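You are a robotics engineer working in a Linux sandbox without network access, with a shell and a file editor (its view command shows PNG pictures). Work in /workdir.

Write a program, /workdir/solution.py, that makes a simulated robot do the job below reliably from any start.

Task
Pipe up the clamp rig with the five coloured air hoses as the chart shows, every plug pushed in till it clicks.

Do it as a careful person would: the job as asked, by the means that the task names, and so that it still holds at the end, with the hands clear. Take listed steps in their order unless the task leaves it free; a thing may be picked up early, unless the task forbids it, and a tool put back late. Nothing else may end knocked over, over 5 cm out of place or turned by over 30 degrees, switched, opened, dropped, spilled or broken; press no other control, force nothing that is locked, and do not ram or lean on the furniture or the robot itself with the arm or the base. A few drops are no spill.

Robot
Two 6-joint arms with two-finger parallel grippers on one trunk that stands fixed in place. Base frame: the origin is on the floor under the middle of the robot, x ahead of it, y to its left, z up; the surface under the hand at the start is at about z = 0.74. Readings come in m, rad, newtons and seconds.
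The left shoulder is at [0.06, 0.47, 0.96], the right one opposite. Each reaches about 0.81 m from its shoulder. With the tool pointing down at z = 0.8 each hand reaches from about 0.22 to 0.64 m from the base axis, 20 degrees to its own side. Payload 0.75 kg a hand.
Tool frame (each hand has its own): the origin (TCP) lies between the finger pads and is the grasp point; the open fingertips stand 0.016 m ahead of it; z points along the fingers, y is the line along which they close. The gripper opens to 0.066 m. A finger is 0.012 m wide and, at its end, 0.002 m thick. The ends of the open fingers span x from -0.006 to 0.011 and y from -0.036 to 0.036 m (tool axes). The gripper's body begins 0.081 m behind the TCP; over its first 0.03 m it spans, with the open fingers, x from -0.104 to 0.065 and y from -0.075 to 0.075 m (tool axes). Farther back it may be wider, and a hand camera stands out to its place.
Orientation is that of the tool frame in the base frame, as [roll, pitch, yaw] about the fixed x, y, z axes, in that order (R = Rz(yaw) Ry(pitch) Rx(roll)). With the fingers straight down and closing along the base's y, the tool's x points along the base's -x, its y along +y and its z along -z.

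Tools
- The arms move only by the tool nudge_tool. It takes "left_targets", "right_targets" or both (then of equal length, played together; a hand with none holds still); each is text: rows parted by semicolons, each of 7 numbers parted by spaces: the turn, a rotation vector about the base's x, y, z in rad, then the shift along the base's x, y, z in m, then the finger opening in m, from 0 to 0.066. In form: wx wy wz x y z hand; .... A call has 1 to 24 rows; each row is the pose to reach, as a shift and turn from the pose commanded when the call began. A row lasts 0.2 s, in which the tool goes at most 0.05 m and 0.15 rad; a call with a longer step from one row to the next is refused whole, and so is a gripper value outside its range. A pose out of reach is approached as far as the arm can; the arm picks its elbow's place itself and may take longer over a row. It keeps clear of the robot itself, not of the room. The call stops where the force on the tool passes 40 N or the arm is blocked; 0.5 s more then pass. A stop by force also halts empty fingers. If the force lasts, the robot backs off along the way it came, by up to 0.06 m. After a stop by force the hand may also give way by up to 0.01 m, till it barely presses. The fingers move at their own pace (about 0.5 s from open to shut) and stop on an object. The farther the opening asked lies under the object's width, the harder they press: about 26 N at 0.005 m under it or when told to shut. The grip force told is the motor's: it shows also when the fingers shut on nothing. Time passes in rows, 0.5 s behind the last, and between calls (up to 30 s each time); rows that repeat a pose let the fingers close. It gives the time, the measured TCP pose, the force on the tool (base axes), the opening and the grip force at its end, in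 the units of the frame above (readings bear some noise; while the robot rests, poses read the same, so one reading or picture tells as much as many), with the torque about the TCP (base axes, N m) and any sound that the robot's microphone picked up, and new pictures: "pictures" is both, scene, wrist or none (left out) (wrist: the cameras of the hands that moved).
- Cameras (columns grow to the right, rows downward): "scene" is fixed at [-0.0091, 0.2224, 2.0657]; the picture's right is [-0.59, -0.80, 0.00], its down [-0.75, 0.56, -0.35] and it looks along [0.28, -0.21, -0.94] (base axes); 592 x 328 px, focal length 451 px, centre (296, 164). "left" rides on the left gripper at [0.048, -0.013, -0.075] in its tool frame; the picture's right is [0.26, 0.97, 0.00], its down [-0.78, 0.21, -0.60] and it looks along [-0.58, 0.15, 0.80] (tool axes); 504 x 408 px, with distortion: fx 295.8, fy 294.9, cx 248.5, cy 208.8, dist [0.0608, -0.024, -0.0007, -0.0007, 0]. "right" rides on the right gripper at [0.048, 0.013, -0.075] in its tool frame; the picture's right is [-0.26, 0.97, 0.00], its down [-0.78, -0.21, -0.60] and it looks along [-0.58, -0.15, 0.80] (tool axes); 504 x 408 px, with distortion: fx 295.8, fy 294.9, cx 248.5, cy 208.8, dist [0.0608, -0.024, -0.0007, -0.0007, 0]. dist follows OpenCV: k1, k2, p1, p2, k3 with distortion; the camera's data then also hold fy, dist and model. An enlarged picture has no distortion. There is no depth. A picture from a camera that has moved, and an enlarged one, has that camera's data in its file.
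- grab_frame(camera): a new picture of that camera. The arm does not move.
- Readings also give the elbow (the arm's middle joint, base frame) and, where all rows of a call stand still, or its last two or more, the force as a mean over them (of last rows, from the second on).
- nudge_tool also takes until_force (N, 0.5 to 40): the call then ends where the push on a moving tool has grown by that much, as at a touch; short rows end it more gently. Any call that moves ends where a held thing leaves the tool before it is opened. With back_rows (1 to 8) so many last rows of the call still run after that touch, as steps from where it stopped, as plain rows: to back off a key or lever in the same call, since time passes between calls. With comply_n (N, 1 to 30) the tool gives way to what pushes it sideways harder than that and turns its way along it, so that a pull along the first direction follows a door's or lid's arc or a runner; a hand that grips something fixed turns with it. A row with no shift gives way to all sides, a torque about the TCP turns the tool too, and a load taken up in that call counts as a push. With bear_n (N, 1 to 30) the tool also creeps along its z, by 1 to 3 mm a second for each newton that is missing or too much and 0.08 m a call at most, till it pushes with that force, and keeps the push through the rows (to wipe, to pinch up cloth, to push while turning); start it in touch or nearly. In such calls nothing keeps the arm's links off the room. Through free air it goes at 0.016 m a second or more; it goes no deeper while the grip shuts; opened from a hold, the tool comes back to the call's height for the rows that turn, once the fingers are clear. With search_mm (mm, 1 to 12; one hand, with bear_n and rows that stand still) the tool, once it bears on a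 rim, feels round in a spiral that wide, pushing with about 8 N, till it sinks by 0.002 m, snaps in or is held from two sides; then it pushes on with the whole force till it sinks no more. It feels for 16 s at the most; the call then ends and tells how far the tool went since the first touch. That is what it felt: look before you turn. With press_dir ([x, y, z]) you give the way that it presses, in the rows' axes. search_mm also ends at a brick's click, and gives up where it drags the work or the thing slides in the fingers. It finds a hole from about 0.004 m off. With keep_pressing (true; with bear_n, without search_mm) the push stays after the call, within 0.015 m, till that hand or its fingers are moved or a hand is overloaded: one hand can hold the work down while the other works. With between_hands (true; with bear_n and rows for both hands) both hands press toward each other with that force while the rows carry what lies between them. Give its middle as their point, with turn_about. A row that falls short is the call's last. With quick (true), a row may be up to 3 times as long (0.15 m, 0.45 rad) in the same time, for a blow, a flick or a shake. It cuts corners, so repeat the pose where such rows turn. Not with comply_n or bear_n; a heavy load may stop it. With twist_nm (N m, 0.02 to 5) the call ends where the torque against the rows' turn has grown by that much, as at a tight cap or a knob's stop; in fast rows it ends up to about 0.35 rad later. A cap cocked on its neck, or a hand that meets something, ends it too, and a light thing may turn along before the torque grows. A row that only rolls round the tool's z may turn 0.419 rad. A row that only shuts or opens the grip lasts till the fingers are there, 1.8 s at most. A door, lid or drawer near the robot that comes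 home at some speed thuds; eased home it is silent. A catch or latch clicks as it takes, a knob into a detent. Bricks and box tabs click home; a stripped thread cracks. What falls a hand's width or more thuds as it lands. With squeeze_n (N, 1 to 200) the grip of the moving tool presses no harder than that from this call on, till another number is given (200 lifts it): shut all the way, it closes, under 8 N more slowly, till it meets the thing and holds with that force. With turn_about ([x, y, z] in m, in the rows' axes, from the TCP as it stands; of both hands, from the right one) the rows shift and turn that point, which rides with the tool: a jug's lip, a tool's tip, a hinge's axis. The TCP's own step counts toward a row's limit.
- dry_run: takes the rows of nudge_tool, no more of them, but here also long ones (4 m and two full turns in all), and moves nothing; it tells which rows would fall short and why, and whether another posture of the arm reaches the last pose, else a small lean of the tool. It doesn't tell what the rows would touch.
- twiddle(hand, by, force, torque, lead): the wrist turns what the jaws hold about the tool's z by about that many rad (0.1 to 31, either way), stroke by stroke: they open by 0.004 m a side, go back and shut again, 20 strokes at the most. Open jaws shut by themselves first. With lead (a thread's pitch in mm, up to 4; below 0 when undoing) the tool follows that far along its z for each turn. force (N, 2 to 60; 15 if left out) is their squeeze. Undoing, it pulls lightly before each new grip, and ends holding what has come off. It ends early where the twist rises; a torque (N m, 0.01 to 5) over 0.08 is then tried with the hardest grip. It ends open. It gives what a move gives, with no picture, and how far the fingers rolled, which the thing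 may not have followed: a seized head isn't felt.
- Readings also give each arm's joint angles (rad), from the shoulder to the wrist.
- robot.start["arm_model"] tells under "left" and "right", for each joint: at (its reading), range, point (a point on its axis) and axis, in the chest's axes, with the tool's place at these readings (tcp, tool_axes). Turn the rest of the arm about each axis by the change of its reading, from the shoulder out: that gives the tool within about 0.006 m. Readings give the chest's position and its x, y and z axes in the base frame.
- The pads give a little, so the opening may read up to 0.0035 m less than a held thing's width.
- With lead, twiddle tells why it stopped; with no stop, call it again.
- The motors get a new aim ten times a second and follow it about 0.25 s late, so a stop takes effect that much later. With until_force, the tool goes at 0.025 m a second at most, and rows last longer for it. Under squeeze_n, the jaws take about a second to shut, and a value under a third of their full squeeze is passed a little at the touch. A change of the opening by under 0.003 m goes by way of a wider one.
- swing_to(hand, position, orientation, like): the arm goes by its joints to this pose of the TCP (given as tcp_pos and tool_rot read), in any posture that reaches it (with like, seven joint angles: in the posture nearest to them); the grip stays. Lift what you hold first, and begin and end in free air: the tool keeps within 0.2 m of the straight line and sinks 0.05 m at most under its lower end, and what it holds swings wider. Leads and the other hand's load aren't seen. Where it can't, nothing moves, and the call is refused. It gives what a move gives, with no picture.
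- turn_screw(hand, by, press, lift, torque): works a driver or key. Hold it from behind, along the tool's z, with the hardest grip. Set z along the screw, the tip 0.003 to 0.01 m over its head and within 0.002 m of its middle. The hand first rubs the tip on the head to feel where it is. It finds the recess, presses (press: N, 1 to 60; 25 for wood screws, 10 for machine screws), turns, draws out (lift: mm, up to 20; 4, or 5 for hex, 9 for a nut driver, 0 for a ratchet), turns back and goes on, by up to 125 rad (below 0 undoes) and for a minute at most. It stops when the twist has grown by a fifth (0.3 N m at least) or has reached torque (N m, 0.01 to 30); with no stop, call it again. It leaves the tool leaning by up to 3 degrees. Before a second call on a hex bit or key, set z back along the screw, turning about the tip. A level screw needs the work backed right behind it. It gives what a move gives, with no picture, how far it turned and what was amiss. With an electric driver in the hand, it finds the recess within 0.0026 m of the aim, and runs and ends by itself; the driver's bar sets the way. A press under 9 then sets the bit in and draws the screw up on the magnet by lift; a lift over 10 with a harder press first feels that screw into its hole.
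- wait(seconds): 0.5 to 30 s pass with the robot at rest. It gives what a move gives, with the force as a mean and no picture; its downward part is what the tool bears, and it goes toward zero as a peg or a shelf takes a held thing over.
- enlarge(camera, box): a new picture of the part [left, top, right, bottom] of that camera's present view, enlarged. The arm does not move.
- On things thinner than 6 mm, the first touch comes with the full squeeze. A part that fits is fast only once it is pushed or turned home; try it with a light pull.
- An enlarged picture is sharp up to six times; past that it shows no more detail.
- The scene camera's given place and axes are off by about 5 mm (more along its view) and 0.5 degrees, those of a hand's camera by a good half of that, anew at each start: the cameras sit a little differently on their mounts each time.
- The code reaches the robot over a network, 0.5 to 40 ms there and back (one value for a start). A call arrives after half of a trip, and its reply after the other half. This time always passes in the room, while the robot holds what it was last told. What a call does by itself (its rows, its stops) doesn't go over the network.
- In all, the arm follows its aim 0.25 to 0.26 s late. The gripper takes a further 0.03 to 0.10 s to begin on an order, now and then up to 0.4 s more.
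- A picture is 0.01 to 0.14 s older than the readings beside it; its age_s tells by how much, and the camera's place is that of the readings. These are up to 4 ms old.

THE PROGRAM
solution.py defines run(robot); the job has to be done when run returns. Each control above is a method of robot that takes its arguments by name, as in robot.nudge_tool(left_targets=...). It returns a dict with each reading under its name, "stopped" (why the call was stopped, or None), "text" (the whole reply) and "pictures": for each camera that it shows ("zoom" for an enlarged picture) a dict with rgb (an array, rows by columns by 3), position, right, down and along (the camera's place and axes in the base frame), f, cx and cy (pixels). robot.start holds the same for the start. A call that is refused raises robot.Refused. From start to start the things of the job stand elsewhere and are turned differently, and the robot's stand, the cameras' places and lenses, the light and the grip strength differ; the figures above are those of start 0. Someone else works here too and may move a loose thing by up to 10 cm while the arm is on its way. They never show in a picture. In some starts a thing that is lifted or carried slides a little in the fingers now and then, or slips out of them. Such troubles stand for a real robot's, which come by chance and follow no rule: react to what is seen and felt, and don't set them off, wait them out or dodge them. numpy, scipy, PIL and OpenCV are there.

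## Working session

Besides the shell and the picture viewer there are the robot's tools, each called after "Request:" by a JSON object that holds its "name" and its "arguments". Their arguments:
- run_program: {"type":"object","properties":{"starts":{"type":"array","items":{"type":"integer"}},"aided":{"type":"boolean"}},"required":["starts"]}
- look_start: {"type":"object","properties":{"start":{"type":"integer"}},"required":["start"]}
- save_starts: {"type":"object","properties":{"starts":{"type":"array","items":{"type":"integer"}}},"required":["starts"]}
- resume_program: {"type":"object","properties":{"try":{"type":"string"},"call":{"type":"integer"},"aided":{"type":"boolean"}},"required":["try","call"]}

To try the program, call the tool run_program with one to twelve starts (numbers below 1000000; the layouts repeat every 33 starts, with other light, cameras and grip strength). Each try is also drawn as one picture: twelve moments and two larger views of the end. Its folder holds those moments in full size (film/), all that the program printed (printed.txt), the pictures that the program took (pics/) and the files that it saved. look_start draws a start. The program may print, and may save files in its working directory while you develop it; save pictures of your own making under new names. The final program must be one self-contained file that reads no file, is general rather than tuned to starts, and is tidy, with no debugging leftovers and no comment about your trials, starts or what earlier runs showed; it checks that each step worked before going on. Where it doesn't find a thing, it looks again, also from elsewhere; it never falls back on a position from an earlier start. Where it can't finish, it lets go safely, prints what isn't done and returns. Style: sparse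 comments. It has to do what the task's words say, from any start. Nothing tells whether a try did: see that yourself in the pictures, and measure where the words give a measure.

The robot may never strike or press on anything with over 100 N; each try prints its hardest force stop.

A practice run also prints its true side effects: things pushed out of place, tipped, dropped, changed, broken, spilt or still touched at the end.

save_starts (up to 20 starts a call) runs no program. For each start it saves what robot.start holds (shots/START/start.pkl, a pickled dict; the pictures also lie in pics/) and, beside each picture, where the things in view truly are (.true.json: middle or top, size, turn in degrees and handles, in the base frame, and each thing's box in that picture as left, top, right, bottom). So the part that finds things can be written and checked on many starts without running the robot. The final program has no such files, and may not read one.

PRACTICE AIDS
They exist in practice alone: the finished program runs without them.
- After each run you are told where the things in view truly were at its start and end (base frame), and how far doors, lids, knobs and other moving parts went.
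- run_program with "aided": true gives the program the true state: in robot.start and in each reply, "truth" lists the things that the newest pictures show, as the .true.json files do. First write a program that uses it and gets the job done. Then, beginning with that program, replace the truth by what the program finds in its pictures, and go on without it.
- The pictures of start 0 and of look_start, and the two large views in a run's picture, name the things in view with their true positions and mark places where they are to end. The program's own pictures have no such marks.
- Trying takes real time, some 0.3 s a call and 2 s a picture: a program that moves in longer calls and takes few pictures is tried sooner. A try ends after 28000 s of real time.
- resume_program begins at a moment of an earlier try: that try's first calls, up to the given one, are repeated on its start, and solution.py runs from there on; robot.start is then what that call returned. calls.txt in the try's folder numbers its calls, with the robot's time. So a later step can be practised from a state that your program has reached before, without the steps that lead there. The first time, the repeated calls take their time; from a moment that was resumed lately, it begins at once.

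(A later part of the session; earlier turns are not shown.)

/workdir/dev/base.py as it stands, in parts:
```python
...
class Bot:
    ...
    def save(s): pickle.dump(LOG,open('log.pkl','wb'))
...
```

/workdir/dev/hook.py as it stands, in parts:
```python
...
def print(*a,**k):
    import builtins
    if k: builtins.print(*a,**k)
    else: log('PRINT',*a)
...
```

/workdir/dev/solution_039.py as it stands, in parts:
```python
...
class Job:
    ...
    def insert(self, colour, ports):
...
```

View /workdir/dev/check039.png

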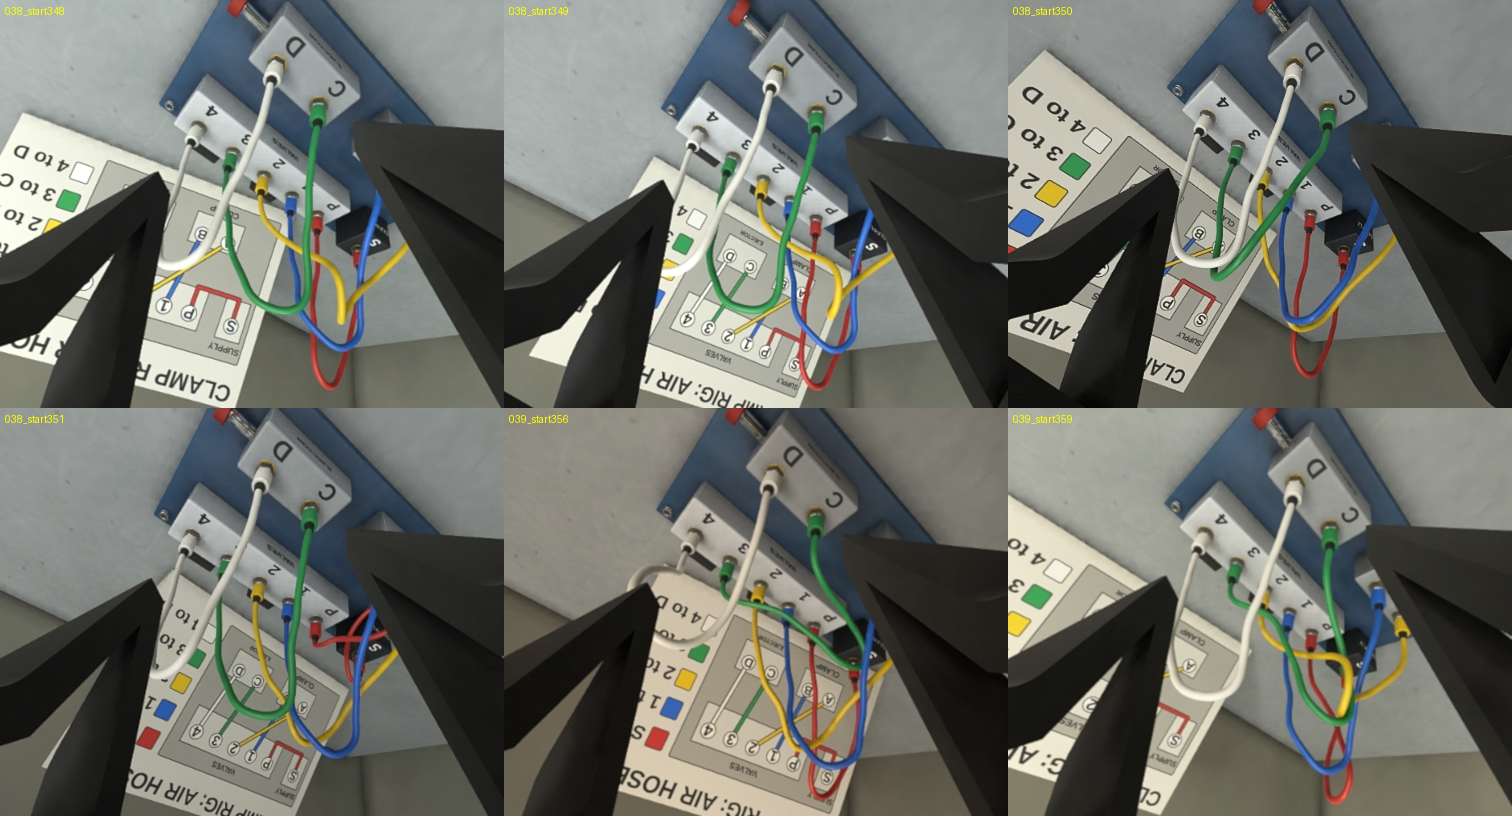

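```bash
cd /workdir; cat src/e_plan.py
```

```text
# ---------------------------------------------------------------- planning

# The rig's parts in its own frame (mm, from corner to corner).
RIG_PARTS = np.array([[(-37, -118, -40), (18, 119, 0)], [(-139, 46, -40), (-94, 144, 0)], [(-139, -99, -40), (-94, 0, 0)],
                      [(-36, 156, -40), (18, 204, 10)], [(-158, -143, -52), (41, 214, -40)], [(18, -100, -40), (43, 100, -2)],
                      [(-129, -143, -40), (-105, 190, -8)], [(18, 165, -52), (110, 195, 0)]]) / 1000
PLATFORM = np.array([[(-0.5, -0.6, 0.0), (0.18, 0.6, 0.825)]])
HOSE_LENGTH = 0.33
GRIP_AT = -0.0105
RELEASE = 0.025
SLANT = np.radians(50)
DOWN = np.diag([-1.0, 1.0, -1.0])


def park_pose(hand):
    return np.array([0.30, -0.40 * MIRROR[hand], 1.06]), DOWN


def lattice(xs, ys, zs):
    return np.array(list(itertools.product(xs, ys, zs)), float) / 1000


HAND_BODY = np.vstack([lattice((-30, 0, 30), range(-75, 76, 25), (-81, -110)), lattice((48, 65), (-22, 0, 22), (-68, -95)),
                       lattice((-97, -65), (-25, 0, 25), (-98,)), lattice((-104, -70), (-25, 25), (-118, -150)),
                       lattice((-35, 35), (-40, 40), (-150, -200))])


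def finger_points(opening):
    return np.array([(x, side * y, 0.016 - back) for back in (0, 0.012, 0.026, 0.042, 0.06, 0.08) for side in (-1, 1)
                     for x in (-0.0021 - 0.33 * min(back, 0.06), 0.0079 + 0.22 * min(back, 0.06))
                     for y in (opening / 2, opening / 2 + 0.002 + 0.42 * min(back, 0.06))])


def body(arm, q, opening=None):
    """Balls that cover an arm from the elbow on: middles and radii."""
    elbow, wrist, p, R = chain(arm.hand, q + arm.error[:6])
    local = np.vstack([finger_points(max(arm.opening, 0.015) if opening is None else opening), HAND_BODY])
    forearm = np.linspace(elbow, wrist, 7)
    return (np.vstack([p + (local + arm.error[12:]) @ R.T, forearm]),
            np.r_[np.clip(0.08 * (0.016 - local[:, 2]), 0, 0.006), np.full(len(forearm), 0.04)])


def box_gap(points, boxes):
    over = np.maximum(boxes[:, 0] - points[:, None], points[:, None] - boxes[:, 1])
    return (np.linalg.norm(np.maximum(over, 0), axis=-1) + np.minimum(over.max(-1), 0)).min(1)


def ball_gap(a, b):
    return float((cdist(a[0], b[0]) - a[1][:, None] - b[1]).min())


def grasp_pose(plug, side, slant, depth=0.011):
    """The tool pose for gripping a plug from this side, the fingers slanting toward its tip."""
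    side = unit(side - plug.axis * (side @ plug.axis))
    R = frame(plug.axis * np.cos(slant) - side * np.sin(slant), plug.axis)
    return plug.at(GRIP_AT) - R @ [0.003, 0, depth], R


def upright_pose(held, tip, lean):
    """The tool pose that stands a held plug tip down at this point, the hand leaning toward the bearing `lean`."""
    R = frame(-UP, -heading(lean)) @ frame(held.axis, UP).T
    return tip - R @ held.at(TIP), R


def nominal_hold(slant=SLANT):
    axis = np.array([np.sin(slant), 0, np.cos(slant)])
    return Plug([0.003, 0, 0.010] - GRIP_AT * axis, axis)


def near_port(arm, ports):
    return min(ports, key=lambda name: MIRROR[arm.hand] * PORTS[name][1])


def ahead(points, p, R):
    """How far these points are in front of a hand that holds a plug upright, and how far above the plug."""
    local = (points - p) @ R - [0.003, 0, 0.008]
    return local @ [-np.cos(SLANT), 0, np.sin(SLANT)], local @ [-np.sin(SLANT), 0, -np.cos(SLANT)]


def awkward(q):
    """A cost for postures near a straight wrist, a straight elbow or a joint's end."""
    ends = np.minimum(q - Q_LOW, Q_HIGH - q).min()
    return 8 * max(0, 0.4 - q[4]) + 3 * max(0, 0.6 - q[2]) + 5 * max(0, 0.25 - ends)


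def arch(a, b):
    """Points along a hose whose plugs stand at these two places."""
    s = np.linspace(0, np.pi, 15)[:, None]
    return a + (b - a) * (1 - np.cos(s)) / 2 + UP * (0.036 + (HOSE_LENGTH - 0.5 * norm(b - a)) / 2 * np.sin(s))


class Room:
    """What the arms have to keep clear of, and the ways round it."""

    def __init__(self, station):
        self.station, self.cal = station, station.cal
        self.seated = {}
        self.chart = None
        self.hose = None
        self.free_end = None
        self.blind = []

    @property
    def anchor(self):
        """Where the hose being worked on leaves the rig, if one end of it is in."""
        ports = [name for name, colour in self.seated.items() if colour == self.hose]
        return self.cal.port(ports[0]) + 0.04 * UP if len(ports) == 1 else None

    def gap(self, balls):
        """The least distance to anything hard."""
        points, radii = balls
        gaps = np.minimum(points[:, 2] - TABLE, box_gap(points, PLATFORM))
        if self.cal.rig is not None:
            local = (points - self.cal.to_world(np.zeros(3))) @ rot_z(self.cal.rig[2])
            plugs = [[PORTS[name] - [0.007, 0.007, 0], PORTS[name] + [0.007, 0.007, 0.06]] for name in self.seated]
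            gaps = np.minimum(gaps, box_gap(local, np.array([*RIG_PARTS, *plugs])))
        if self.chart is not None:
            gaps = np.minimum(gaps, self.chart.gap(points))
        return float((gaps - radii).min())

    def brush(self, balls, loose=False):
        """A cost for coming near the hoses that are plugged in at both ends; with `loose`, also near one with a free end."""
        arches = [arch(self.cal.port(a), self.cal.port(b)) for a, b in itertools.combinations(self.seated, 2)
                  if self.seated[a] == self.seated[b]]
        if loose and self.anchor is not None and self.free_end is not None:
            arches.append(arch(self.anchor - 0.04 * UP, self.free_end))
        if not arches:
            return 0.0
        return float(np.maximum(0.03 - (cdist(balls[0], np.vstack(arches)) - balls[1][:, None]).min(0), 0).sum()) * 30

    def leans(self, arm, held, socket):
        """The bearings toward which this hand can lean to put a plug in a socket, with their costs, best first."""
        options = []
        home = np.arctan2(*(shoulder(arm.hand) - socket)[1::-1])
        for lean in home + np.radians(np.arange(-80, 81, 5)):
            poses = [upright_pose(held, socket + height * UP, lean) for height in (-0.014, 0.05)]
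            qs = [arm.solve(*pose) for pose in poses]
            if any(q is None or q[4] < 0.2 for q in qs):
                continue
            balls = body(arm, qs[0], RELEASE)
            gap = self.gap(balls)
            if gap > 0:
                sight = np.linspace(socket, arm.sight(qs[0]).eye, 8)[1:] + 0.008 * UP
                hidden = any(cdist(sight[:, :2], self.cal.port(name)[None, :2]).min() < 0.018 for name in self.seated)
                hidden += sum(norm(place - socket) < 0.02 and abs(bearing - lean) < 0.4 for place, bearing in self.blind)
                twist = np.abs(qs[1] - arm.read())[[3, 5]].sum() if held is arm.held else 0
                cost = (max(awkward(q) for q in qs) + self.brush(balls) + 150 * max(0, 0.008 - gap) + 3 * hidden
                        + 0.3 * abs(lean - home) + 0.4 * max(0, twist - 4.5))
                options.append((cost, lean))
        return sorted(options)

    def hands_for(self, port):
        """The arms that can plug this port about as well as any."""
        leans = {arm: self.leans(arm, nominal_hold(), self.cal.port(port)) for arm in self.station.arms.values()}
        costs = {arm: options[0][0] for arm, options in leans.items() if options}
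        return [arm for arm in costs if costs[arm] < min(costs.values()) + 1.5]

    def slants(self, arm, ports):
        """The slants of grip with which this hand gets to its port about as well as with any."""
        socket = self.cal.port(near_port(arm, ports))
        counts = {s: len(self.leans(arm, nominal_hold(np.radians(s)), socket)) for s in (44, 50, 56, 63)}
        return [s for s in counts if counts[s] >= min(10, 0.6 * max(counts.values())) or not counts[50]]

    def grasps(self, arm, plug, slants, other, hose=None):
        """The ways in which this hand can grip a plug, clear of the other arm's balls: (cost, side, slant)."""
        plug = Plug(np.maximum(plug.centre, [-1, -1, TABLE + BODY_R]), plug.axis)
        across = frame(plug.axis, UP if abs(plug.axis[2]) < 0.9 else heading(0))
        # A hand that comes from under the arch of a hose gets caught in it.
        under = np.zeros(3) if hose is None or self.anchor is None else unit((self.anchor - plug.centre) * [1, 1, 0])
        options = []
        for roll, slant in itertools.product(np.radians(np.arange(0, 360, 10)), np.radians(slants)):
            side = across @ heading(roll)
            p, R = grasp_pose(plug, side, slant)
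            qs = [arm.solve(p - back * R[:, 2], R) for back in (0, 0.07)]
            if any(q is None or q[4] < 0.2 for q in qs) or R[2, 2] > 0.1 or side @ under > 0.3:
                continue
            balls = [body(arm, q, 0.026) for q in qs]
            fingers, rest = (min(self.gap((b[0][part], b[1][part])) for b in balls) for part in (slice(8, 48), slice(48, None)))
            apart = min(ball_gap(b, other) for b in balls)
            if min(fingers, rest) > 0 and self.gap(balls[0]) > -0.003 and apart > 0.02:
                cost = (max(awkward(q) for q in qs) + self.brush(balls[0]) + 3 * abs(slant - SLANT)
                        + 100 * max(0, 0.006 - fingers, 0.012 - rest) + 20 * max(0, 0.05 - apart))
                if hose is None:
                    cost += 2 * (across[2, 0] - side[2]) * across[2, 0]
                else:
                    cost += 80 * max(0, 0.008 - ahead(hose[-4:], p, R)[0].min()) + 0.5 * (across[2, 0] - side[2]) * across[2, 0]
                options.append((cost, side, slant))
        return options

    def grip_depth(self, arm, plug, side, slant):
        """How near to the tool point the plug can be taken without the fingertips touching anything."""
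        for depth in (0.006, 0.0085):
            q = arm.solve(*grasp_pose(plug, side, slant, depth))
            if q is not None and self.gap(body(arm, q, 0.028)) > 0.006:
                return depth
        return 0.011

    def standing_places(self, arm, takers):
        """Joint angles for standing the held plug on its tip, under the arch of its hose, where one of these arms can grip it."""
        axis = nominal_hold(np.clip(arm.held.slant, 0.75, 1.0)).axis
        held, options = Plug(arm.held.at(GRIP_AT) - GRIP_AT * axis, axis), []
        for span, bearing in itertools.product((0.14, 0.17, 0.2, 0.23), np.radians(range(75, 286, 15))):
            spot = (self.anchor + span * heading(bearing)) * [1, 1, 0] + (TABLE + 0.02) * UP
            mine = self.gap((spot[None] + 0.018 * UP, 0)) > 0.03 and self.leans(arm, held, spot)
            theirs = mine and [lean for taker in takers for lean in self.leans(taker, nominal_hold(), spot)]
            if theirs:
                cost = (mine[0][0] + min(theirs)[0] + 15 * abs(span - 0.16) + 3 * max(0, abs(bearing - np.pi) - 1)
                        + self.brush((arch(self.anchor - 0.04 * UP, spot), np.zeros(15))))
                options.append((cost, arm.reach(*upright_pose(held, spot - 0.014 * UP, mine[0][1]))))
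        return [q for _, q in sorted(options, key=lambda option: option[0])]

    def lying_places(self, arm):
        """Joint angles for laying the held plug on the table where it is easy to grip, best first."""
        slant = np.clip(arm.held.slant, SLANT, np.pi - SLANT)
        options = []
        for x, y, bearing in itertools.product((0.29, 0.33, 0.4), np.arange(-0.4, 0.41, 0.05), np.radians(range(60, 301, 30))):
            plug = Plug([x, y, TABLE + 0.025], heading(bearing))
            qs = [arm.solve(*grasp_pose(plug, UP, s)) for s in (slant, SLANT)]
            tail = plug.centre - (np.array([0.45, -0.3 * MIRROR[arm.hand], TABLE]) if self.anchor is None else self.anchor)
            if all(q is not None and q[4] > 0.2 for q in qs) and 0.1 < norm(tail) < HOSE_LENGTH - 0.08:
                balls = [body(arm, q, 0.028) for q in qs]
                winds = self.anchor is not None and abs((qs[0] - arm.read()) @ [-1, 0, 0, 1, 0, 1]) > 2.6
                if min(self.gap(b) for b in balls) > 0.01 and self.gap((plug.centre[None], 0)) > 0.024 and not winds:
                    cost = sum(awkward(q) + self.brush(b) for q, b in zip(qs, balls))
                    options.append((cost + angle_between(tail, plug.axis), qs[0]))
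        return [q for _, q in sorted(options, key=lambda option: option[0])]

    def lifted(self, arm, q, height):
        """The same tool pose higher up, drawn in toward the shoulder as far as need be."""
        p, R = arm.pose_at(q)
        inward = unit((shoulder(arm.hand) - p) * [1, 1, 0])
        for k in range(8):
            high = arm.solve(p + height * UP + 0.02 * k * inward, R)
            if high is not None and high[4] > 0.2:
                return high
        return q

    def travel(self, goals, opening=None, floor=0.0):
        """Takes one or both arms to these joint angles by the best of a few ways; `floor` is the least tool height."""
        arms = self.station.arms.values()
        starts = {arm: arm.read() for arm in arms}
        ends = {**starts, **goals}
        width = {arm: max(arm.opening, opening or 0.015) if arm in goals else None for arm in arms}

        def measure(qs):
            balls = {arm: body(arm, qs[arm], width[arm]) for arm in arms}
            tied = [arm.pose_at(qs[arm]) for arm in arms if arm.held]
            slack = hook = 1.0
            if len(tied) == 2:
                slack = HOSE_LENGTH - 0.04 - norm(tied[0][0] - tied[1][0])
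                # A hose that leads up and back from a hand gets caught on the top of its gripper.
                hook = min(0.08 + np.subtract(*ahead(far[0], *near)) for near, far in (tied, tied[::-1]))
            elif tied and self.anchor is not None:
                slack = HOSE_LENGTH - 0.04 - norm(tied[0][0] - self.anchor)
            return (np.array([min(self.gap(balls[arm]) for arm in goals) - 0.015, ball_gap(*balls.values()) - 0.03, slack, hook,
                              min(arm.pose_at(qs[arm])[0][2] for arm in goals) - floor]),
                    sum(self.brush(balls[arm], not tied) for arm in goals))

        def through(stops):
            stops, way = [starts] + [{**starts, **stop} for stop in stops if stop] + [ends], []
            for a, b in zip(stops, stops[1:]):
                count = int(max(np.abs((b[arm] - a[arm]) * [1.6, 1.6, 1.6, 1, 1, 0.8]).max() for arm in goals) / 0.11) + 1
                way += [{arm: a[arm] + (b[arm] - a[arm]) * (k + 1) / count for arm in arms} for k in range(count)]
            return way

        def detour(arm, share):
            q = starts[arm] + (ends[arm] - starts[arm]) * np.clip(share + rng.normal(0, 0.15), 0, 1)
            p, R = arm.pose_at(q)
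            moved = arm.solve(p + rng.normal([0, -0.02 * MIRROR[arm.hand], 0.03], 0.04), R)
            return q if moved is None or moved[4] < 0.2 else moved

        least = np.minimum(np.minimum(measure(starts)[0], measure(ends)[0]) - 0.003, 0)
        rng = np.random.default_rng(0)
        parked = [None] if any(arm.held for arm in goals) else [None, {a: a.solve(*park_pose(a.hand)) for a in goals}]
        ways = [through([up and {a: self.lifted(a, starts[a], up) for a in goals}, middle,
                         down and {a: self.lifted(a, goals[a], down) for a in goals}])
                for up, down, middle in itertools.product((0, 0.08, 0.18), (0, 0.08, 0.18), parked)]
        best, best_cost = None, np.inf
        for _ in range(6):
            for way in sorted(ways, key=len):
                cost = 0.15 * len(way)
                for qs in way[1::3] + way[2::3] + way[::3]:
                    if cost >= best_cost:
                        break
                    margins, brush = measure(qs)
                    cost += brush if np.all(margins >= least) else np.inf
                if cost < best_cost:
                    best, best_cost = way, cost
            if best:
                break
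            ways = [through([{a: detour(a, share) for a in goals} for share in shares]) for shares in [(0.5,), (0.3, 0.7)] * 40]
        else:
            raise NoWay("there is no free way for the arm")
        self.station.follow({arm: [qs[arm] for qs in best] for arm in goals}, {arm: opening for arm in goals})
        for arm in goals:
            arm.pace = 1.0
```

```bash
cd /workdir; awk '$2>560 && $2<800' runs/039_start355/calls.txt | awk '{printf "%s:%s:%s ", $1,$2,substr($4,1,5)}'; echo; ls runs/039_start355/pics | grep png | sort -n | awk -F_ '$1>440 && $1<580' | tr '\n' ' '; cat runs/039_start355/pics/$(ls runs/039_start355/pics | grep json | sort -n | sed -n 100p); cat dev/mk.sh; ls dev
```

```text
413:564.0:nudge 414:565.3:nudge 415:566.4:nudge 416:566.4:enlar 417:569.0:nudge 418:569.0:enlar 419:571.2:nudge 420:571.2:enlar 421:573.5:nudge 422:574.2:nudge 423:574.9:nudge 424:575.6:nudge 425:576.3:nudge 426:577.0:nudge 427:577.8:nudge 428:578.5:nudge 429:579.2:nudge 430:580.1:nudge 431:580.9:nudge 432:581.6:nudge 433:582.3:nudge 434:583.2:nudge 435:585.1:nudge 436:589.7:nudge 437:597.8:nudge 438:597.8:enlar 439:601.4:nudge 440:601.4:grab_ 441:609.8:nudge 442:613.5:nudge 443:613.5:grab_ 444:615.0:nudge 445:615.0:enlar 446:616.5:nudge 447:617.2:nudge 448:618.0:nudge 449:619.5:nudge 450:620.8:nudge 451:620.8:enlar 452:624.4:nudge 453:629.3:nudge 454:633.8:wait 455:633.8:enlar 456:638.8:nudge 457:638.8:grab_ 458:642.3:nudge 459:642.3:grab_ 460:651.2:nudge 461:651.2:grab_ 462:652.7:nudge 463:652.7:enlar 464:654.2:nudge 465:654.9:nudge 466:655.6:nudge 467:657.1:nudge 468:659.5:nudge 469:659.5:enlar 470:666.2:nudge 471:667.1:nudge 472:668.4:nudge 473:668.4:enlar 474:671.1:nudge 475:671.1:enlar 476:673.3:nudge 477:674.0:nudge 478:674.8:nudge 479:675.5:nudge 480:676.2:nudge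 481:676.9:nudge 482:677.6:nudge 483:678.4:nudge 484:679.1:nudge 485:679.8:nudge 486:680.5:nudge 487:681.2:nudge 488:682.3:nudge 489:684.2:nudge 490:689.4:nudge 491:689.5:enlar 492:696.5:nudge 493:697.8:nudge 494:698.5:nudge 495:699.6:nudge 496:701.5:nudge 497:707.2:nudge 498:708.5:nudge 499:712.3:nudge 500:712.3:enlar 501:715.9:nudge 502:715.9:grab_ 503:722.2:nudge 504:722.2:grab_ 505:724.6:nudge 506:724.6:enlar 507:730.9:nudge 508:734.0:nudge 509:734.1:enlar 510:737.0:nudge 511:737.0:enlar 512:742.5:nudge 513:745.4:nudge 514:745.4:enlar 515:747.3:nudge 516:747.3:enlar 517:752.8:nudge 518:755.9:nudge 519:755.9:enlar 520:758.3:nudge 521:758.3:enlar 522:763.8:nudge 523:766.3:nudge 524:766.3:grab_ 525:768.3:nudge 526:768.3:enlar 527:772.9:nudge 528:776.5:nudge 529:776.5:grab_ 530:781.1:nudge 531:781.1:grab_ 532:785.3:nudge 533:788.3:nudge 534:788.3:grab_ 535:791.9:nudge 536:791.9:grab_ 537:797.2:nudge 538:798.4:nudge 539:798.4:grab_ 
441_zoom.png 461_zoom.png 463_zoom.png 466_zoom.png 484_zoom.png 487_right.png 490_right.png 492_zoom.png 498_zoom.png 503_zoom.png 505_left.png 507_left.png 509_left.png 511_zoom.png 517_zoom.png 522_zoom.png 524_zoom.png 540_zoom.png 550_zoom.png 552_right.png 554_right.png 556_zoom.png 559_zoom.png 561_zoom.png 565_zoom.png 567_zoom.png 570_zoom.png 572_zoom.png 575_right.png 577_zoom.png {"position": [0.2907, -0.1048, 0.9035], "right": [0.8919, -0.3705, -0.2593], "down": [-0.391, -0.9198, -0.0307], "along": [-0.2272, 0.1288, -0.9653], "f": 295.8, "cx": 248.5, "cy": 208.8, "fy": 294.9, "dist": [0.0608, -0.024, -0.0007, -0.0007, 0], "model": "radial", "age_s": 0.045}cd /workdir; cat src/*.py dev/hook.py dev/${1:-m1}.py > solution.py; python3 -m py_compile solution.py && python3 -c "import solution" && echo ok
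base.py
cal0.pkl
cal13.pkl
cal8.pkl
check037.png
check039.png
dabs.py
drops.py
e1.py
e10.py
e11.py
e12.py
e13.py
e14.py
e15.py
e16.py
e17.py
e2.py
e3.py
e4.py
e5.py
e6.py
e7.py
e8.py
e9.py
ed.py
ent.py
found0.pkl
found1.pkl
helddata.py
hl.py
hook.py
kin.py
lag.pkl
lagdata.py
lg.sh
lib.py
m1.py
m2.py
m3.py
m4.py
m5.py
mk.sh
plot.py
rg.sh
rings.py
sh.py
sheet.py
solution_039.py
sub.py
sum.sh
sv.py
sv2.py
t1.py
t10.py
t12.py
t13.py
t14.py
t15.py
t16.py
t17.py
t18.py
t19.py
t2.py
t20.py
t21.py
t22.py
t23.py
t24.py
t25.py
t26.py
t27.py
t28.py
t29.py
t3.py
t30.py
t31.py
t32.py
t33.py
t34.py
t35.py
t36.py
t37.py
t38.py
t39.py
t4.py
t40.py
t41.py
t42.py
t43.py
t44.py
t45.py
t5.py
t50.py
t6.py
t60.py
t61.py
t62.py
t63.py
t64.py
t65.py
t66.py
t67.py
t68.py
t69.py
t7.py
t70.py
t71.py
t72.py
t73.py
t74.py
t75.py
t76.py
t77.py
t78.py
t79.py
t8.py
t80.py
t81.py
t82.py
t83.py
t84.py
t85.py
t86.py
t87.py
t88.py
t9.py
t90.py
t91.py
t92.py
t93.py
t94.py
v
weval.py
wfeat.py
wres.pkl
wset.py
zl2.py
zline.py
```

```bash
cd /workdir; cat > dev/cs.py <<'E'
import sys,glob
from PIL import Image, ImageDraw
def sheet(fs,out,cols=4,w=378,h=306):
    im=Image.new('RGB',(w*cols,h*((len(fs)+cols-1)//cols)))
    for i,f in enumerate(fs):
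        a=Image.open(f).convert('RGB').resize((w,h)); ImageDraw.Draw(a).text((5,5),f.replace('runs/','').replace('pics/',''),fill=(255,255,0))
        im.paste(a,(w*(i%cols),h*(i//cols)))
    im.save(out)
def pics(run):
    return sorted(glob.glob(f'runs/{run}/pics/*.png'),key=lambda s:int(s.split('/')[-1].split('_')[0]))
if __name__=='__main__':
    run,lo,hi=sys.argv[1],int(sys.argv[2]),int(sys.argv[3])
    sheet([f for f in pics(run) if lo<=int(f.split('/')[-1].split('_')[0])<=hi],'dev/cs.png')
E
python3 dev/cs.py 039_start355 517 582; cat dev/hook.py | head -80; cat dev/m1.py dev/m2.py; cat dev/sum.sh dev/rg.sh
```

```text
import pickle, time, traceback, functools
np.set_printoptions(precision=4,suppress=True,linewidth=220)
LOG=[]; NOW={}
def log(*a):
    with open('log.txt','a') as f: print(f'[{len(LOG)-1}]',*a,file=f)
class Tap:
    def __init__(s,robot):
        s._r=robot; s.start=robot.start; s.Refused=robot.Refused; s.f=open('log.pkl','wb'); s.keep('start',{},robot.start)
    def keep(s,name,k,r):
        LOG.append(name); pickle.dump((name,k,r),s.f); s.f.flush()
        if r.get('pictures'): NOW['truth']=r.get('truth',[])
        if 't' in r: NOW['t']=r['t']
    def __getattr__(s,name):
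        def call(**k):
            try: r=getattr(s._r,name)(**k)
            except s.Refused as e: log('REFUSED',name,e); raise
            s.keep(name,k,r)
            extra=[l for l in r['text'].split('\n') if not l.startswith(('left','right','chest','t:','taken','stops so far','head pan')) and 'f, cx and cy' not in l]
            if r.get('stopped') or extra: log('   reply',name,r.get('stopped'),str(extra)[:300])
            return r
        return call
def mm(v): return np.round(np.asarray(v)*1e3,1)
def dg(v): return np.round(np.degrees(v),1)
def vs_truth(p,col):
    T=[t for t in NOW.get('truth',[]) if t['name']==col+' hose plug']
    s=f"{mm(p.centre)} tilt {dg(np.arccos(-p.axis[2])):.0f} az {dg(np.arctan2(p.axis[1],p.axis[0])):.0f} s={p.score:.2f}"
    if T:
        t=min(T,key=lambda t:norm(p.centre-t['centre'])); s+=f" err {mm(p.centre-t['centre'])} ttilt {t['tilt']}"
    return s
def wrap(owner,name,after=None,before=None):
    f=owner[name] if isinstance(owner,dict) else getattr(owner,name)
    def g(*a,**k):
        if before: before(*a,**k)
        r=f(*a,**k)
        if after: after(r,*a,**k)
        return r
    if isinstance(owner,dict): owner[name]=g
    else: setattr(owner,name,g)
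def snap(job,what):
    c=job.cal; n=len(LOG)-1
    log('==',what,'t',NOW.get('t'),'cpu',round(time.process_time()))
    pickle.dump(dict(rig=c.rig,error=c.error,mount=c.mount,gain=job.station.gain,seated=job.room.seated,chart=getattr(job.room.chart,"__dict__",None),
        arms={h:(a.command,a.sag,a.opening,a.held and (a.held.centre,a.held.axis)) for h,a in job.arms.items()}),open(f'state{n}.pkl','wb'))
    pickle.dump((c.rig,c.error,c.mount,job.station.gain),open('cal.pkl','wb'))
def restore(job,path):
    S=pickle.load(open(path,'rb')); c=job.cal; c.rig,c.error,c.mount,job.station.gain,job.room.seated=S['rig'],S['error'],S['mount'],S['gain'],S['seated']
    if S.get('chart'): job.room.chart=Chart.__new__(Chart); job.room.chart.__dict__=S['chart']
    for h,a in job.arms.items():
        a.command,a.sag,a.opening,held=S['arms'][h]; a.held=held and Plug(*held); a.lens.mount=c.mount[h]
def held_s(a): return f"tip {mm(a.held.at(TIP))} slant {dg(np.arctan2(a.held.axis[0],a.held.axis[2]))} y {dg(a.held.axis[1])} s={a.held.score:.2f} w={mm(a.width)}"
wrap(globals(),'find_plugs',lambda r,views,col,*a,**k: r and log('  find',col,len(views),*['| '+vs_truth(p,col) for p in r[:3]]))
gauge0=gauge_socket
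wrap(globals(),'gauge_socket',lambda r,v,g: log('  socket',None if r is None else mm(r-g)))
wrap(Job,'refind',lambda r,j,v,col,p: log('  refind',vs_truth(r,col),'moved',mm(r.centre-p.centre)))
wrap(Job,'gauge_held',lambda r,j,a,col,*x: log('  held',a.hand,held_s(a),'|',vs_truth(a.held.placed(*a.pose()),col)))
wrap(Job,'take',lambda r,j,a,*x: log('  took',held_s(a),'F',a.reading('finger_force')),lambda j,a,col,p,side,slant,*x: log(' take',a.hand,'side',np.round(side,2),dg(slant)))
wrap(Job,'share',lambda r,*a: log(' share',[(x.hand,p,dg(l)) for x,p,l in r]))
for n in ('fetch','hand_over','insert','pass_on'): wrap(Job,n,before=functools.partial(lambda n,j,*a: snap(j,(n,[x for x in a if not isinstance(x,Arm)])),n))
def n0(*a): NOW.update(n=len(LOG))
for n in ('enter','push','pull'): wrap(Stroke,n,functools.partial(lambda n,r,s: log(' ',n,'->',r,s.port,mm(s.arm.tip-s.socket),s.arm.reading('force'),len(LOG)-NOW['n']),n),n0)
wrap(Stroke,'step',lambda r,s,d,f: log('     tip',mm(s.arm.tip-s.socket),'F',s.arm.reading('force'),f))
wrap(Stroke,'run_up',lambda r,s,h: log('     tip run',mm(s.arm.tip-s.socket),mm(h),'lag',mm(s.lag).round()))
wrap(Room,'standing_places',lambda r,room,a,t: log('  standing',len(r),r and mm(a.held.placed(*a.pose_at(r[0])).at(TIP))))
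wrap(Job,'better_hang',lambda r,j,h,p,ho,po,pl,c: log('  better_hang cost',round(c,2),r and (np.round(r[0],2),mm(r[1]))))
wrap(Job,'find_hanging',lambda r,j,a,col,g: r and (log('  hanging',vs_truth(r[0],col)),pickle.dump((r[0].centre,r[0].axis,r[1]),open(f'hang{len(LOG)-1}.pkl','wb'))))
wrap(Job,'take',before=lambda j,*a: log('  cost',NOW.pop('cost',None)))
wrap(Job,'hanging_grasp',lambda r,*a: NOW.update(cost=round(r[0],2)))
wrap(Arm,'close_in',lambda r,a,p,R: log('  close_in',mm((a.pose()[0]-p)@R),a.way))
wrap(Job,'put_down',before=lambda j,a: log(' put_down',a.hand,mm(a.width)))
wrap(Job,'recover',before=lambda j,t: snap(j,('recover',str(t))))
def print(*a,**k):
    import builtins
    if k: builtins.print(*a,**k)
    else: log('PRINT',*a)
wrap(Job,'viewpoints',lambda r,j,a,s,l: log('  viewpoints',len(r),mm(r[0]@rot_z(l))))
wrap(Job,'draw_out',lambda r,j,a,*x: log('  drawn',mm(a.width),mm(a.tip)),lambda j,a,col,p,st,side,slant: log(' DRAW',a.hand,'up',mm(norm(p.centre-st.centre)),'side',np.round(side,2),dg(slant)))
wrap(Job,'look_round',lambda r,j: log(' ROUND',len(r),[(t['centre'],t['tilt']) for t in NOW['truth'] if t['name']==j.room.hose+' hose plug']))
run0=run
class Enough(Exception): pass
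def count(j,t):
    NOW['set']=NOW.get('set',0)+1
    if NOW["set"]>19: raise Enough()
wrap(Job,'recover',before=count)
def piped(r,j,col,ports):
    j.station.act('grab_frame',camera='scene')
    log('DONE' if all(p in j.room.seated for p in ports) else 'FAILED',col,NOW['t'],[t['centre'] for t in NOW['truth'] if t['name']==col+' hose plug'])
wrap(Job,'pipe',piped)
def run(robot):
    tap=Tap(robot)
    try: run0(tap)
    except Enough: log('ENOUGH')
    except Exception: log(traceback.format_exc())
    tap.grab_frame(camera='scene'); log('END',NOW['t'])
run0=run
import random
RNG=random.Random()
DROPPED=set()
def drop(j,colour,arm):
    DROPPED.add(colour)
    log('DROP',colour,arm.hand,mm(arm.tip),'anchor',mm(j.room.anchor))
    arm.stay(0.022,4); arm.held=None; j.station.act('wait',seconds=2); j.let_go(arm); j.park(arm); j.room.free_end=arm.pose()[0]*0+j.room.anchor*[1,1,0]+[-0.06,0,TABLE+0.025]
    raise Halt('dropped on purpose')
ins0=Job.insert
def insert(j,colour,ports):
    if len(ports)==1 and colour not in DROPPED:
        arm,port,lean=j.share(ports)[0]
        if RNG.random()<0.5: j.room.travel({arm:arm.reach(*upright_pose(arm.held,j.cal.port(port)+0.05*UP,lean))})
        drop(j,colour,arm)
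    return ins0(j,colour,ports)
Job.insert=insert
pass0=Job.pass_on
def pass_on(j,arm,colour):
    if colour not in DROPPED and RNG.random()<0.4: drop(j,colour,arm)
    return pass0(j,arm,colour)
Job.pass_on=pass_on
class Enough(Exception): pass
def count(j,t):
    if j.setbacks>6: raise Enough()
wrap(Job,'recover',before=count)
def run(robot):
    tap=Tap(robot); job=Job(tap)
    try:
        calibrate(job.station); chart=job.read_chart()
        for colour in sorted(chart, key=lambda colour: -min(PORTS[port][1] for port in chart[colour])):
            try: job.pipe(colour,chart[colour])
            except Enough: job.clear_hands()
            log('DONE' if all(p in job.room.seated for p in chart[colour]) else 'FAILED',colour,NOW['t'],[t['centre'] for t in NOW['truth'] if t['name']==colour+' hose plug'])
    except Exception: log(traceback.format_exc())
    tap.grab_frame(camera='scene'); log('END',NOW['t'])
# usage: sum.sh run-glob : setbacks and outcomes
for d in /workdir/runs/$1*; do echo "#### $(basename $d) ok:$(grep -c '\] DONE' $d/log.txt) $(grep END $d/log.txt) enter-:$(grep -c 'enter -> False' $d/log.txt) search:$(grep -c 'reply.*first touch' $d/log.txt) push-:$(grep -c 'push -> False' $d/log.txt)"; grep "PRINT\|FAILED\|ENOUGH\|Error\|REFUSED" $d/log.txt | grep -v "All five" | sed 's/np.float64//g; s/PRINT //; s/a move was stopped: stopped in//' | cut -c1-${2:-125} | uniq -c -f1 | sed "s,^ *1 ,,; s,^ *,,"; done
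# usage: rg.sh run lo hi : full log between calls
awk -v lo=$2 -v hi=$3 '{n=$1; gsub(/[\[\]]/,"",n); if (n+0>=lo && n+0<=hi) print}' /workdir/runs/$1*/log.txt | grep -v "None ..stops so far\|None ..head pan[^h]*$" | sed 's/np.float64//g; s/  */ /g' | cut -c1-${4:-150}
```

View /workdir/dev/cs.png

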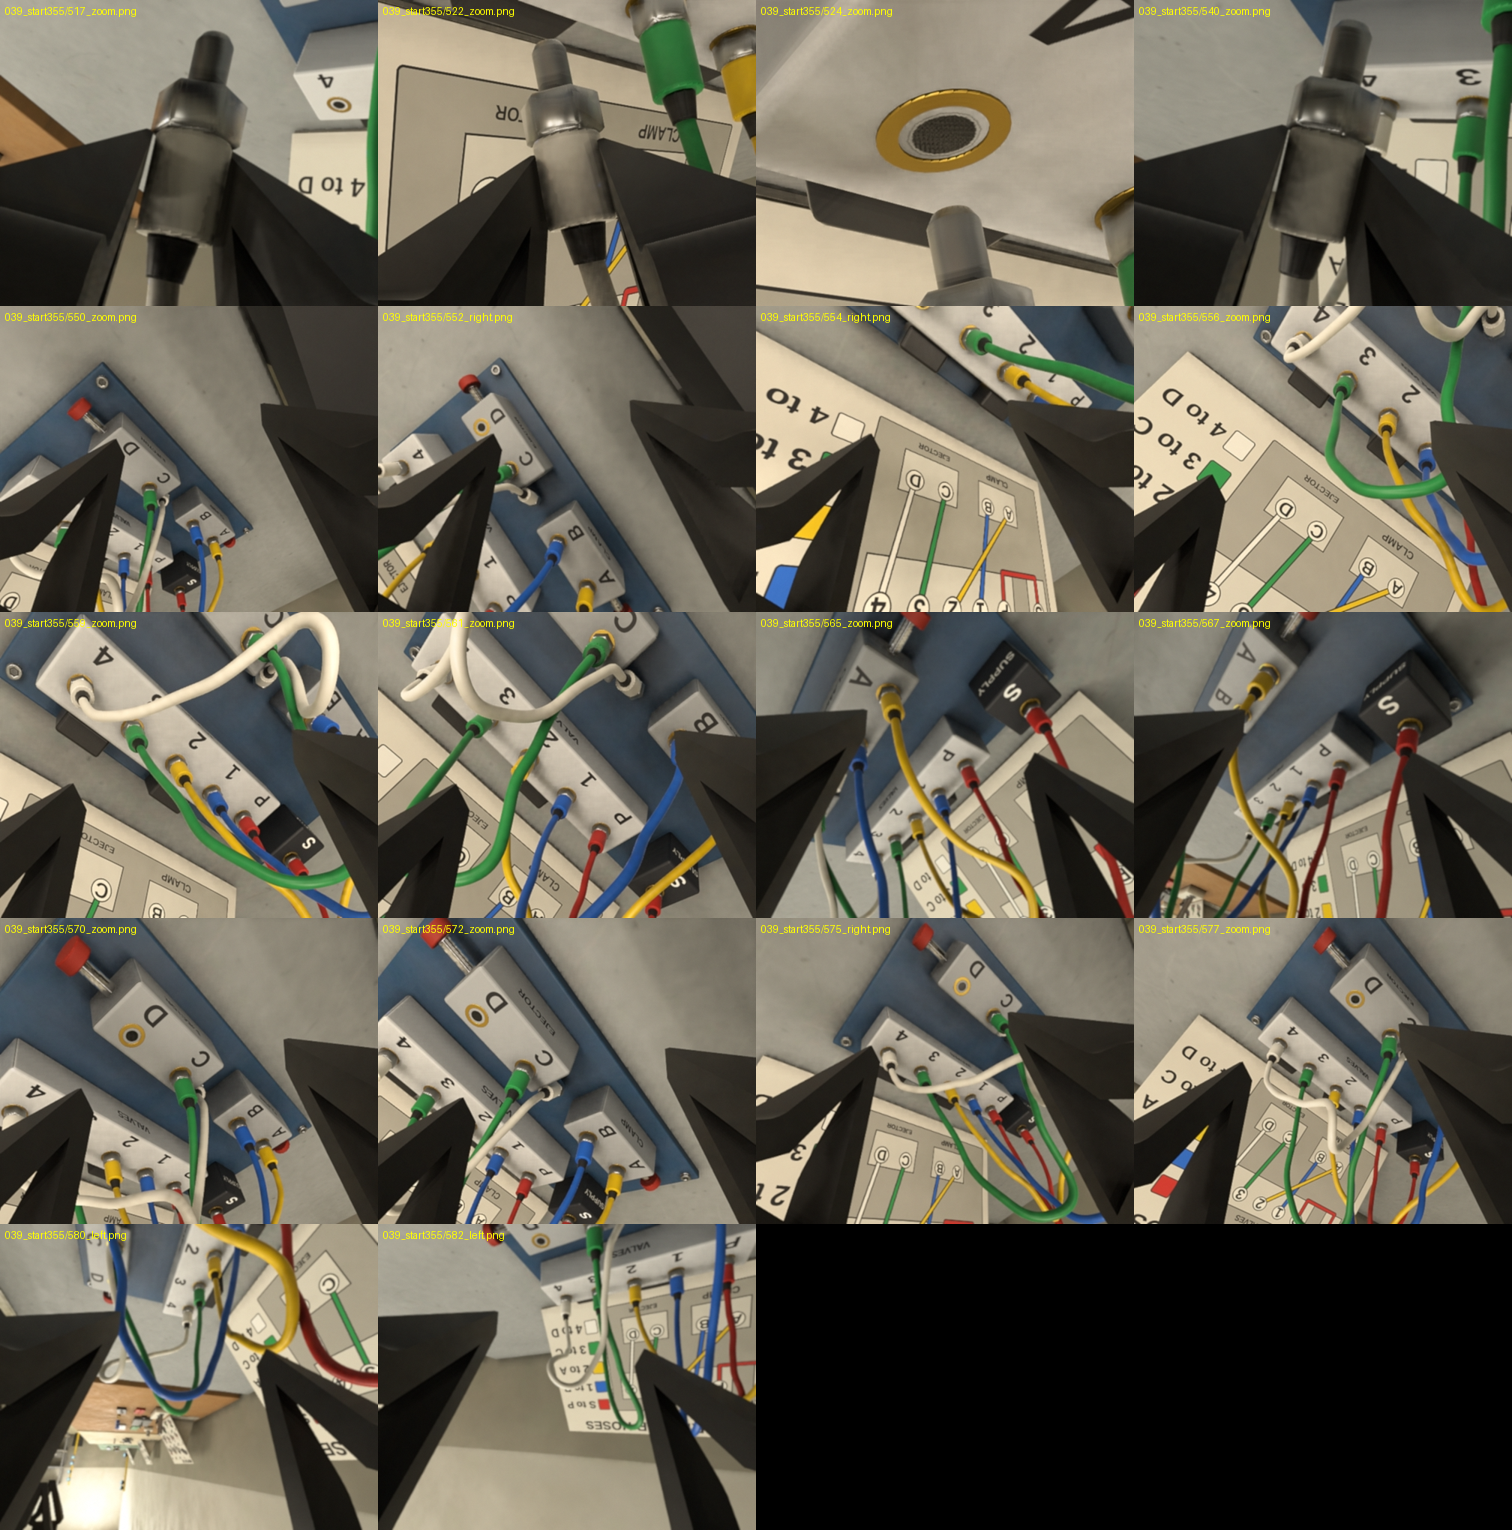

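```bash
cd /workdir; cat > solution.py <<'E'
def run(robot):
    s=robot.start
    print(s['left_tcp_pos'],s['left_tool_rot'],s['left_width'])
    robot.grab_frame(camera='left')
    r=robot.grab_frame(camera='scene')
    h,w=r['pictures']['scene']['rgb'].shape[:2]
    P=r['pictures']['scene']
    import numpy as np
    d=np.array([0.36,-0.15,0.82])-P['position']
    u=P['cx']+P['f']*(d@P['right'])/(d@P['along']); v=P['cy']+P['f']*(d@P['down'])/(d@P['along'])
    k=P['f']*0.22/(d@P['along'])
    robot.enlarge(camera='scene',box=[int(max(0,u-k)),int(max(0,v-k*0.7)),int(min(w,u+k)),int(min(h,v+k*0.7))])
E
```

```text
(no output)
```

Request:
{"name": "resume_program", "arguments": {"try": "039_start355", "call": 494}}

```text
start 355: the program ran to its end; ended at 699 s after 3 calls; force stops 0; side effects: ar white hose a is still touched; picture: runs/040_start355/film.png
truly, at the start (base frame, m): red air hose middle [0.445, -0.348, 0.744]; red hose plug middle [0.334, -0.333, 0.747], turned 161.0 degrees; red hose plug middle [0.348, -0.293, 0.747], turned 162.0 degrees; blue air hose middle [0.412, 0.293, 0.75]; blue hose plug middle [0.3, 0.293, 0.748], turned 42.0 degrees; blue hose plug middle [0.307, 0.329, 0.748], turned 100.0 degrees; yellow air hose middle [0.341, -0.388, 0.744]; yellow hose plug middle [0.229, -0.399, 0.747], turned 175.0 degrees; yellow hose plug middle [0.233, -0.357, 0.747], turned 175.0 degrees; green air hose middle [0.37, 0.277, 0.745]; green hose plug middle [0.284, 0.203, 0.748], turned 127.0 degrees; green hose plug middle [0.264, 0.246, 0.748], turned 129.0 degrees; white air hose middle [0.241, -0.129, 0.744]; white hose plug middle [0.226, -0.018, 0.747], turned 86.0 degrees; white hose plug middle [0.268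, -0.02, 0.747], turned 87.0 degrees; hose chart middle [0.661, -0.07, 0.873], turned -89.0 degrees
truly, at the end (base frame, m): red air hose middle [0.474, 0.042, 0.913]; red hose plug middle [0.468, 0.011, 0.8], turned 26.0 degrees; red hose plug middle [0.468, 0.094, 0.811], turned -103.0 degrees; blue air hose middle [0.414, -0.032, 0.909]; blue hose plug middle [0.36, -0.016, 0.801], turned -76.0 degrees; blue hose plug middle [0.468, -0.037, 0.8], turned -122.0 degrees; yellow air hose middle [0.434, -0.013, 0.897]; yellow hose plug middle [0.468, -0.084, 0.8], turned 65.0 degrees; yellow hose plug middle [0.36, 0.037, 0.801], turned -111.0 degrees; green air hose middle [0.42, -0.109, 0.907]; green hose plug middle [0.468, -0.133, 0.8], turned 99.0 degrees; green hose plug middle [0.36, -0.107, 0.8], turned -15.0 degrees; white air hose middle [0.355, -0.144, 0.857]; white hose plug middle [0.248, -0.117, 0.764], turned 40.0 degrees; white hose plug middle [0.467, -0.181, 0.8], turned 56.0 degrees; hose chart middle [0.661, -0.07, 0.873], turned -89.0 degrees
[0.2472, -0.1125, 0.7796] [-3.058, 0.977, 1.471] 0.0142
```

Request:
{"name": "resume_program", "arguments": {"try": "039_start355", "call": 496}}

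```text
start 355: the program ran to its end; ended at 702 s after 3 calls; force stops 0; side effects: ar white hose a is still touched; ar white hose is still touched; picture: runs/041_start355/film.png
truly, at the start (base frame, m): red air hose middle [0.445, -0.348, 0.744]; red hose plug middle [0.334, -0.333, 0.747], turned 161.0 degrees; red hose plug middle [0.348, -0.293, 0.747], turned 162.0 degrees; blue air hose middle [0.412, 0.293, 0.75]; blue hose plug middle [0.3, 0.293, 0.748], turned 42.0 degrees; blue hose plug middle [0.307, 0.329, 0.748], turned 100.0 degrees; yellow air hose middle [0.341, -0.388, 0.744]; yellow hose plug middle [0.229, -0.399, 0.747], turned 175.0 degrees; yellow hose plug middle [0.233, -0.357, 0.747], turned 175.0 degrees; green air hose middle [0.37, 0.277, 0.745]; green hose plug middle [0.284, 0.203, 0.748], turned 127.0 degrees; green hose plug middle [0.264, 0.246, 0.748], turned 129.0 degrees; white air hose middle [0.241, -0.129, 0.744]; white hose plug middle [0.226, -0.018, 0.747], turned 86.0 degrees; white hose plug middle [0.268, -0.02, 0.747], turned 87.0 degrees; hose chart middle [0.661, -0.07, 0.873], turned -89.0 degrees
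truly, at the end (base frame, m): red air hose middle [0.474, 0.042, 0.913]; red hose plug middle [0.468, 0.011, 0.8], turned 26.0 degrees; red hose plug middle [0.468, 0.094, 0.811], turned -103.0 degrees; blue air hose middle [0.414, -0.032, 0.909]; blue hose plug middle [0.36, -0.016, 0.801], turned -76.0 degrees; blue hose plug middle [0.468, -0.037, 0.8], turned -122.0 degrees; yellow air hose middle [0.434, -0.013, 0.897]; yellow hose plug middle [0.468, -0.084, 0.8], turned 65.0 degrees; yellow hose plug middle [0.36, 0.037, 0.801], turned -111.0 degrees; green air hose middle [0.42, -0.109, 0.907]; green hose plug middle [0.468, -0.133, 0.8], turned 99.0 degrees; green hose plug middle [0.36, -0.107, 0.8], turned -15.0 degrees; white air hose middle [0.368, -0.126, 0.877]; white hose plug middle [0.257, -0.043, 0.806], turned 171.0 degrees; white hose plug middle [0.467, -0.181, 0.8], turned 56.0 degrees; hose chart middle [0.661, -0.07, 0.873], turned -89.0 degrees
[0.26, -0.0474, 0.8192] [-3.065, 0.976, 1.461] 0.0253
```

```bash
cd /workdir; cp dev/solution_039.py solution.py; python3 - <<'E'
import sys; sys.path.insert(0,'dev')
from cs import *
fs=[f for r in('040_start355','041_start355') for f in pics(r) if 'scene' not in f][-20:]
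fs=[f for r in('040_start355','041_start355') for f in [f for f in pics(r) if 'scene' not in f][-2:]]
print(fs)
sheet(fs,'dev/cs.png',2,700,520)
E
```

```text
['runs/040_start355/pics/545_left.png', 'runs/040_start355/pics/547_zoom.png', 'runs/041_start355/pics/548_left.png', 'runs/041_start355/pics/550_zoom.png']
```

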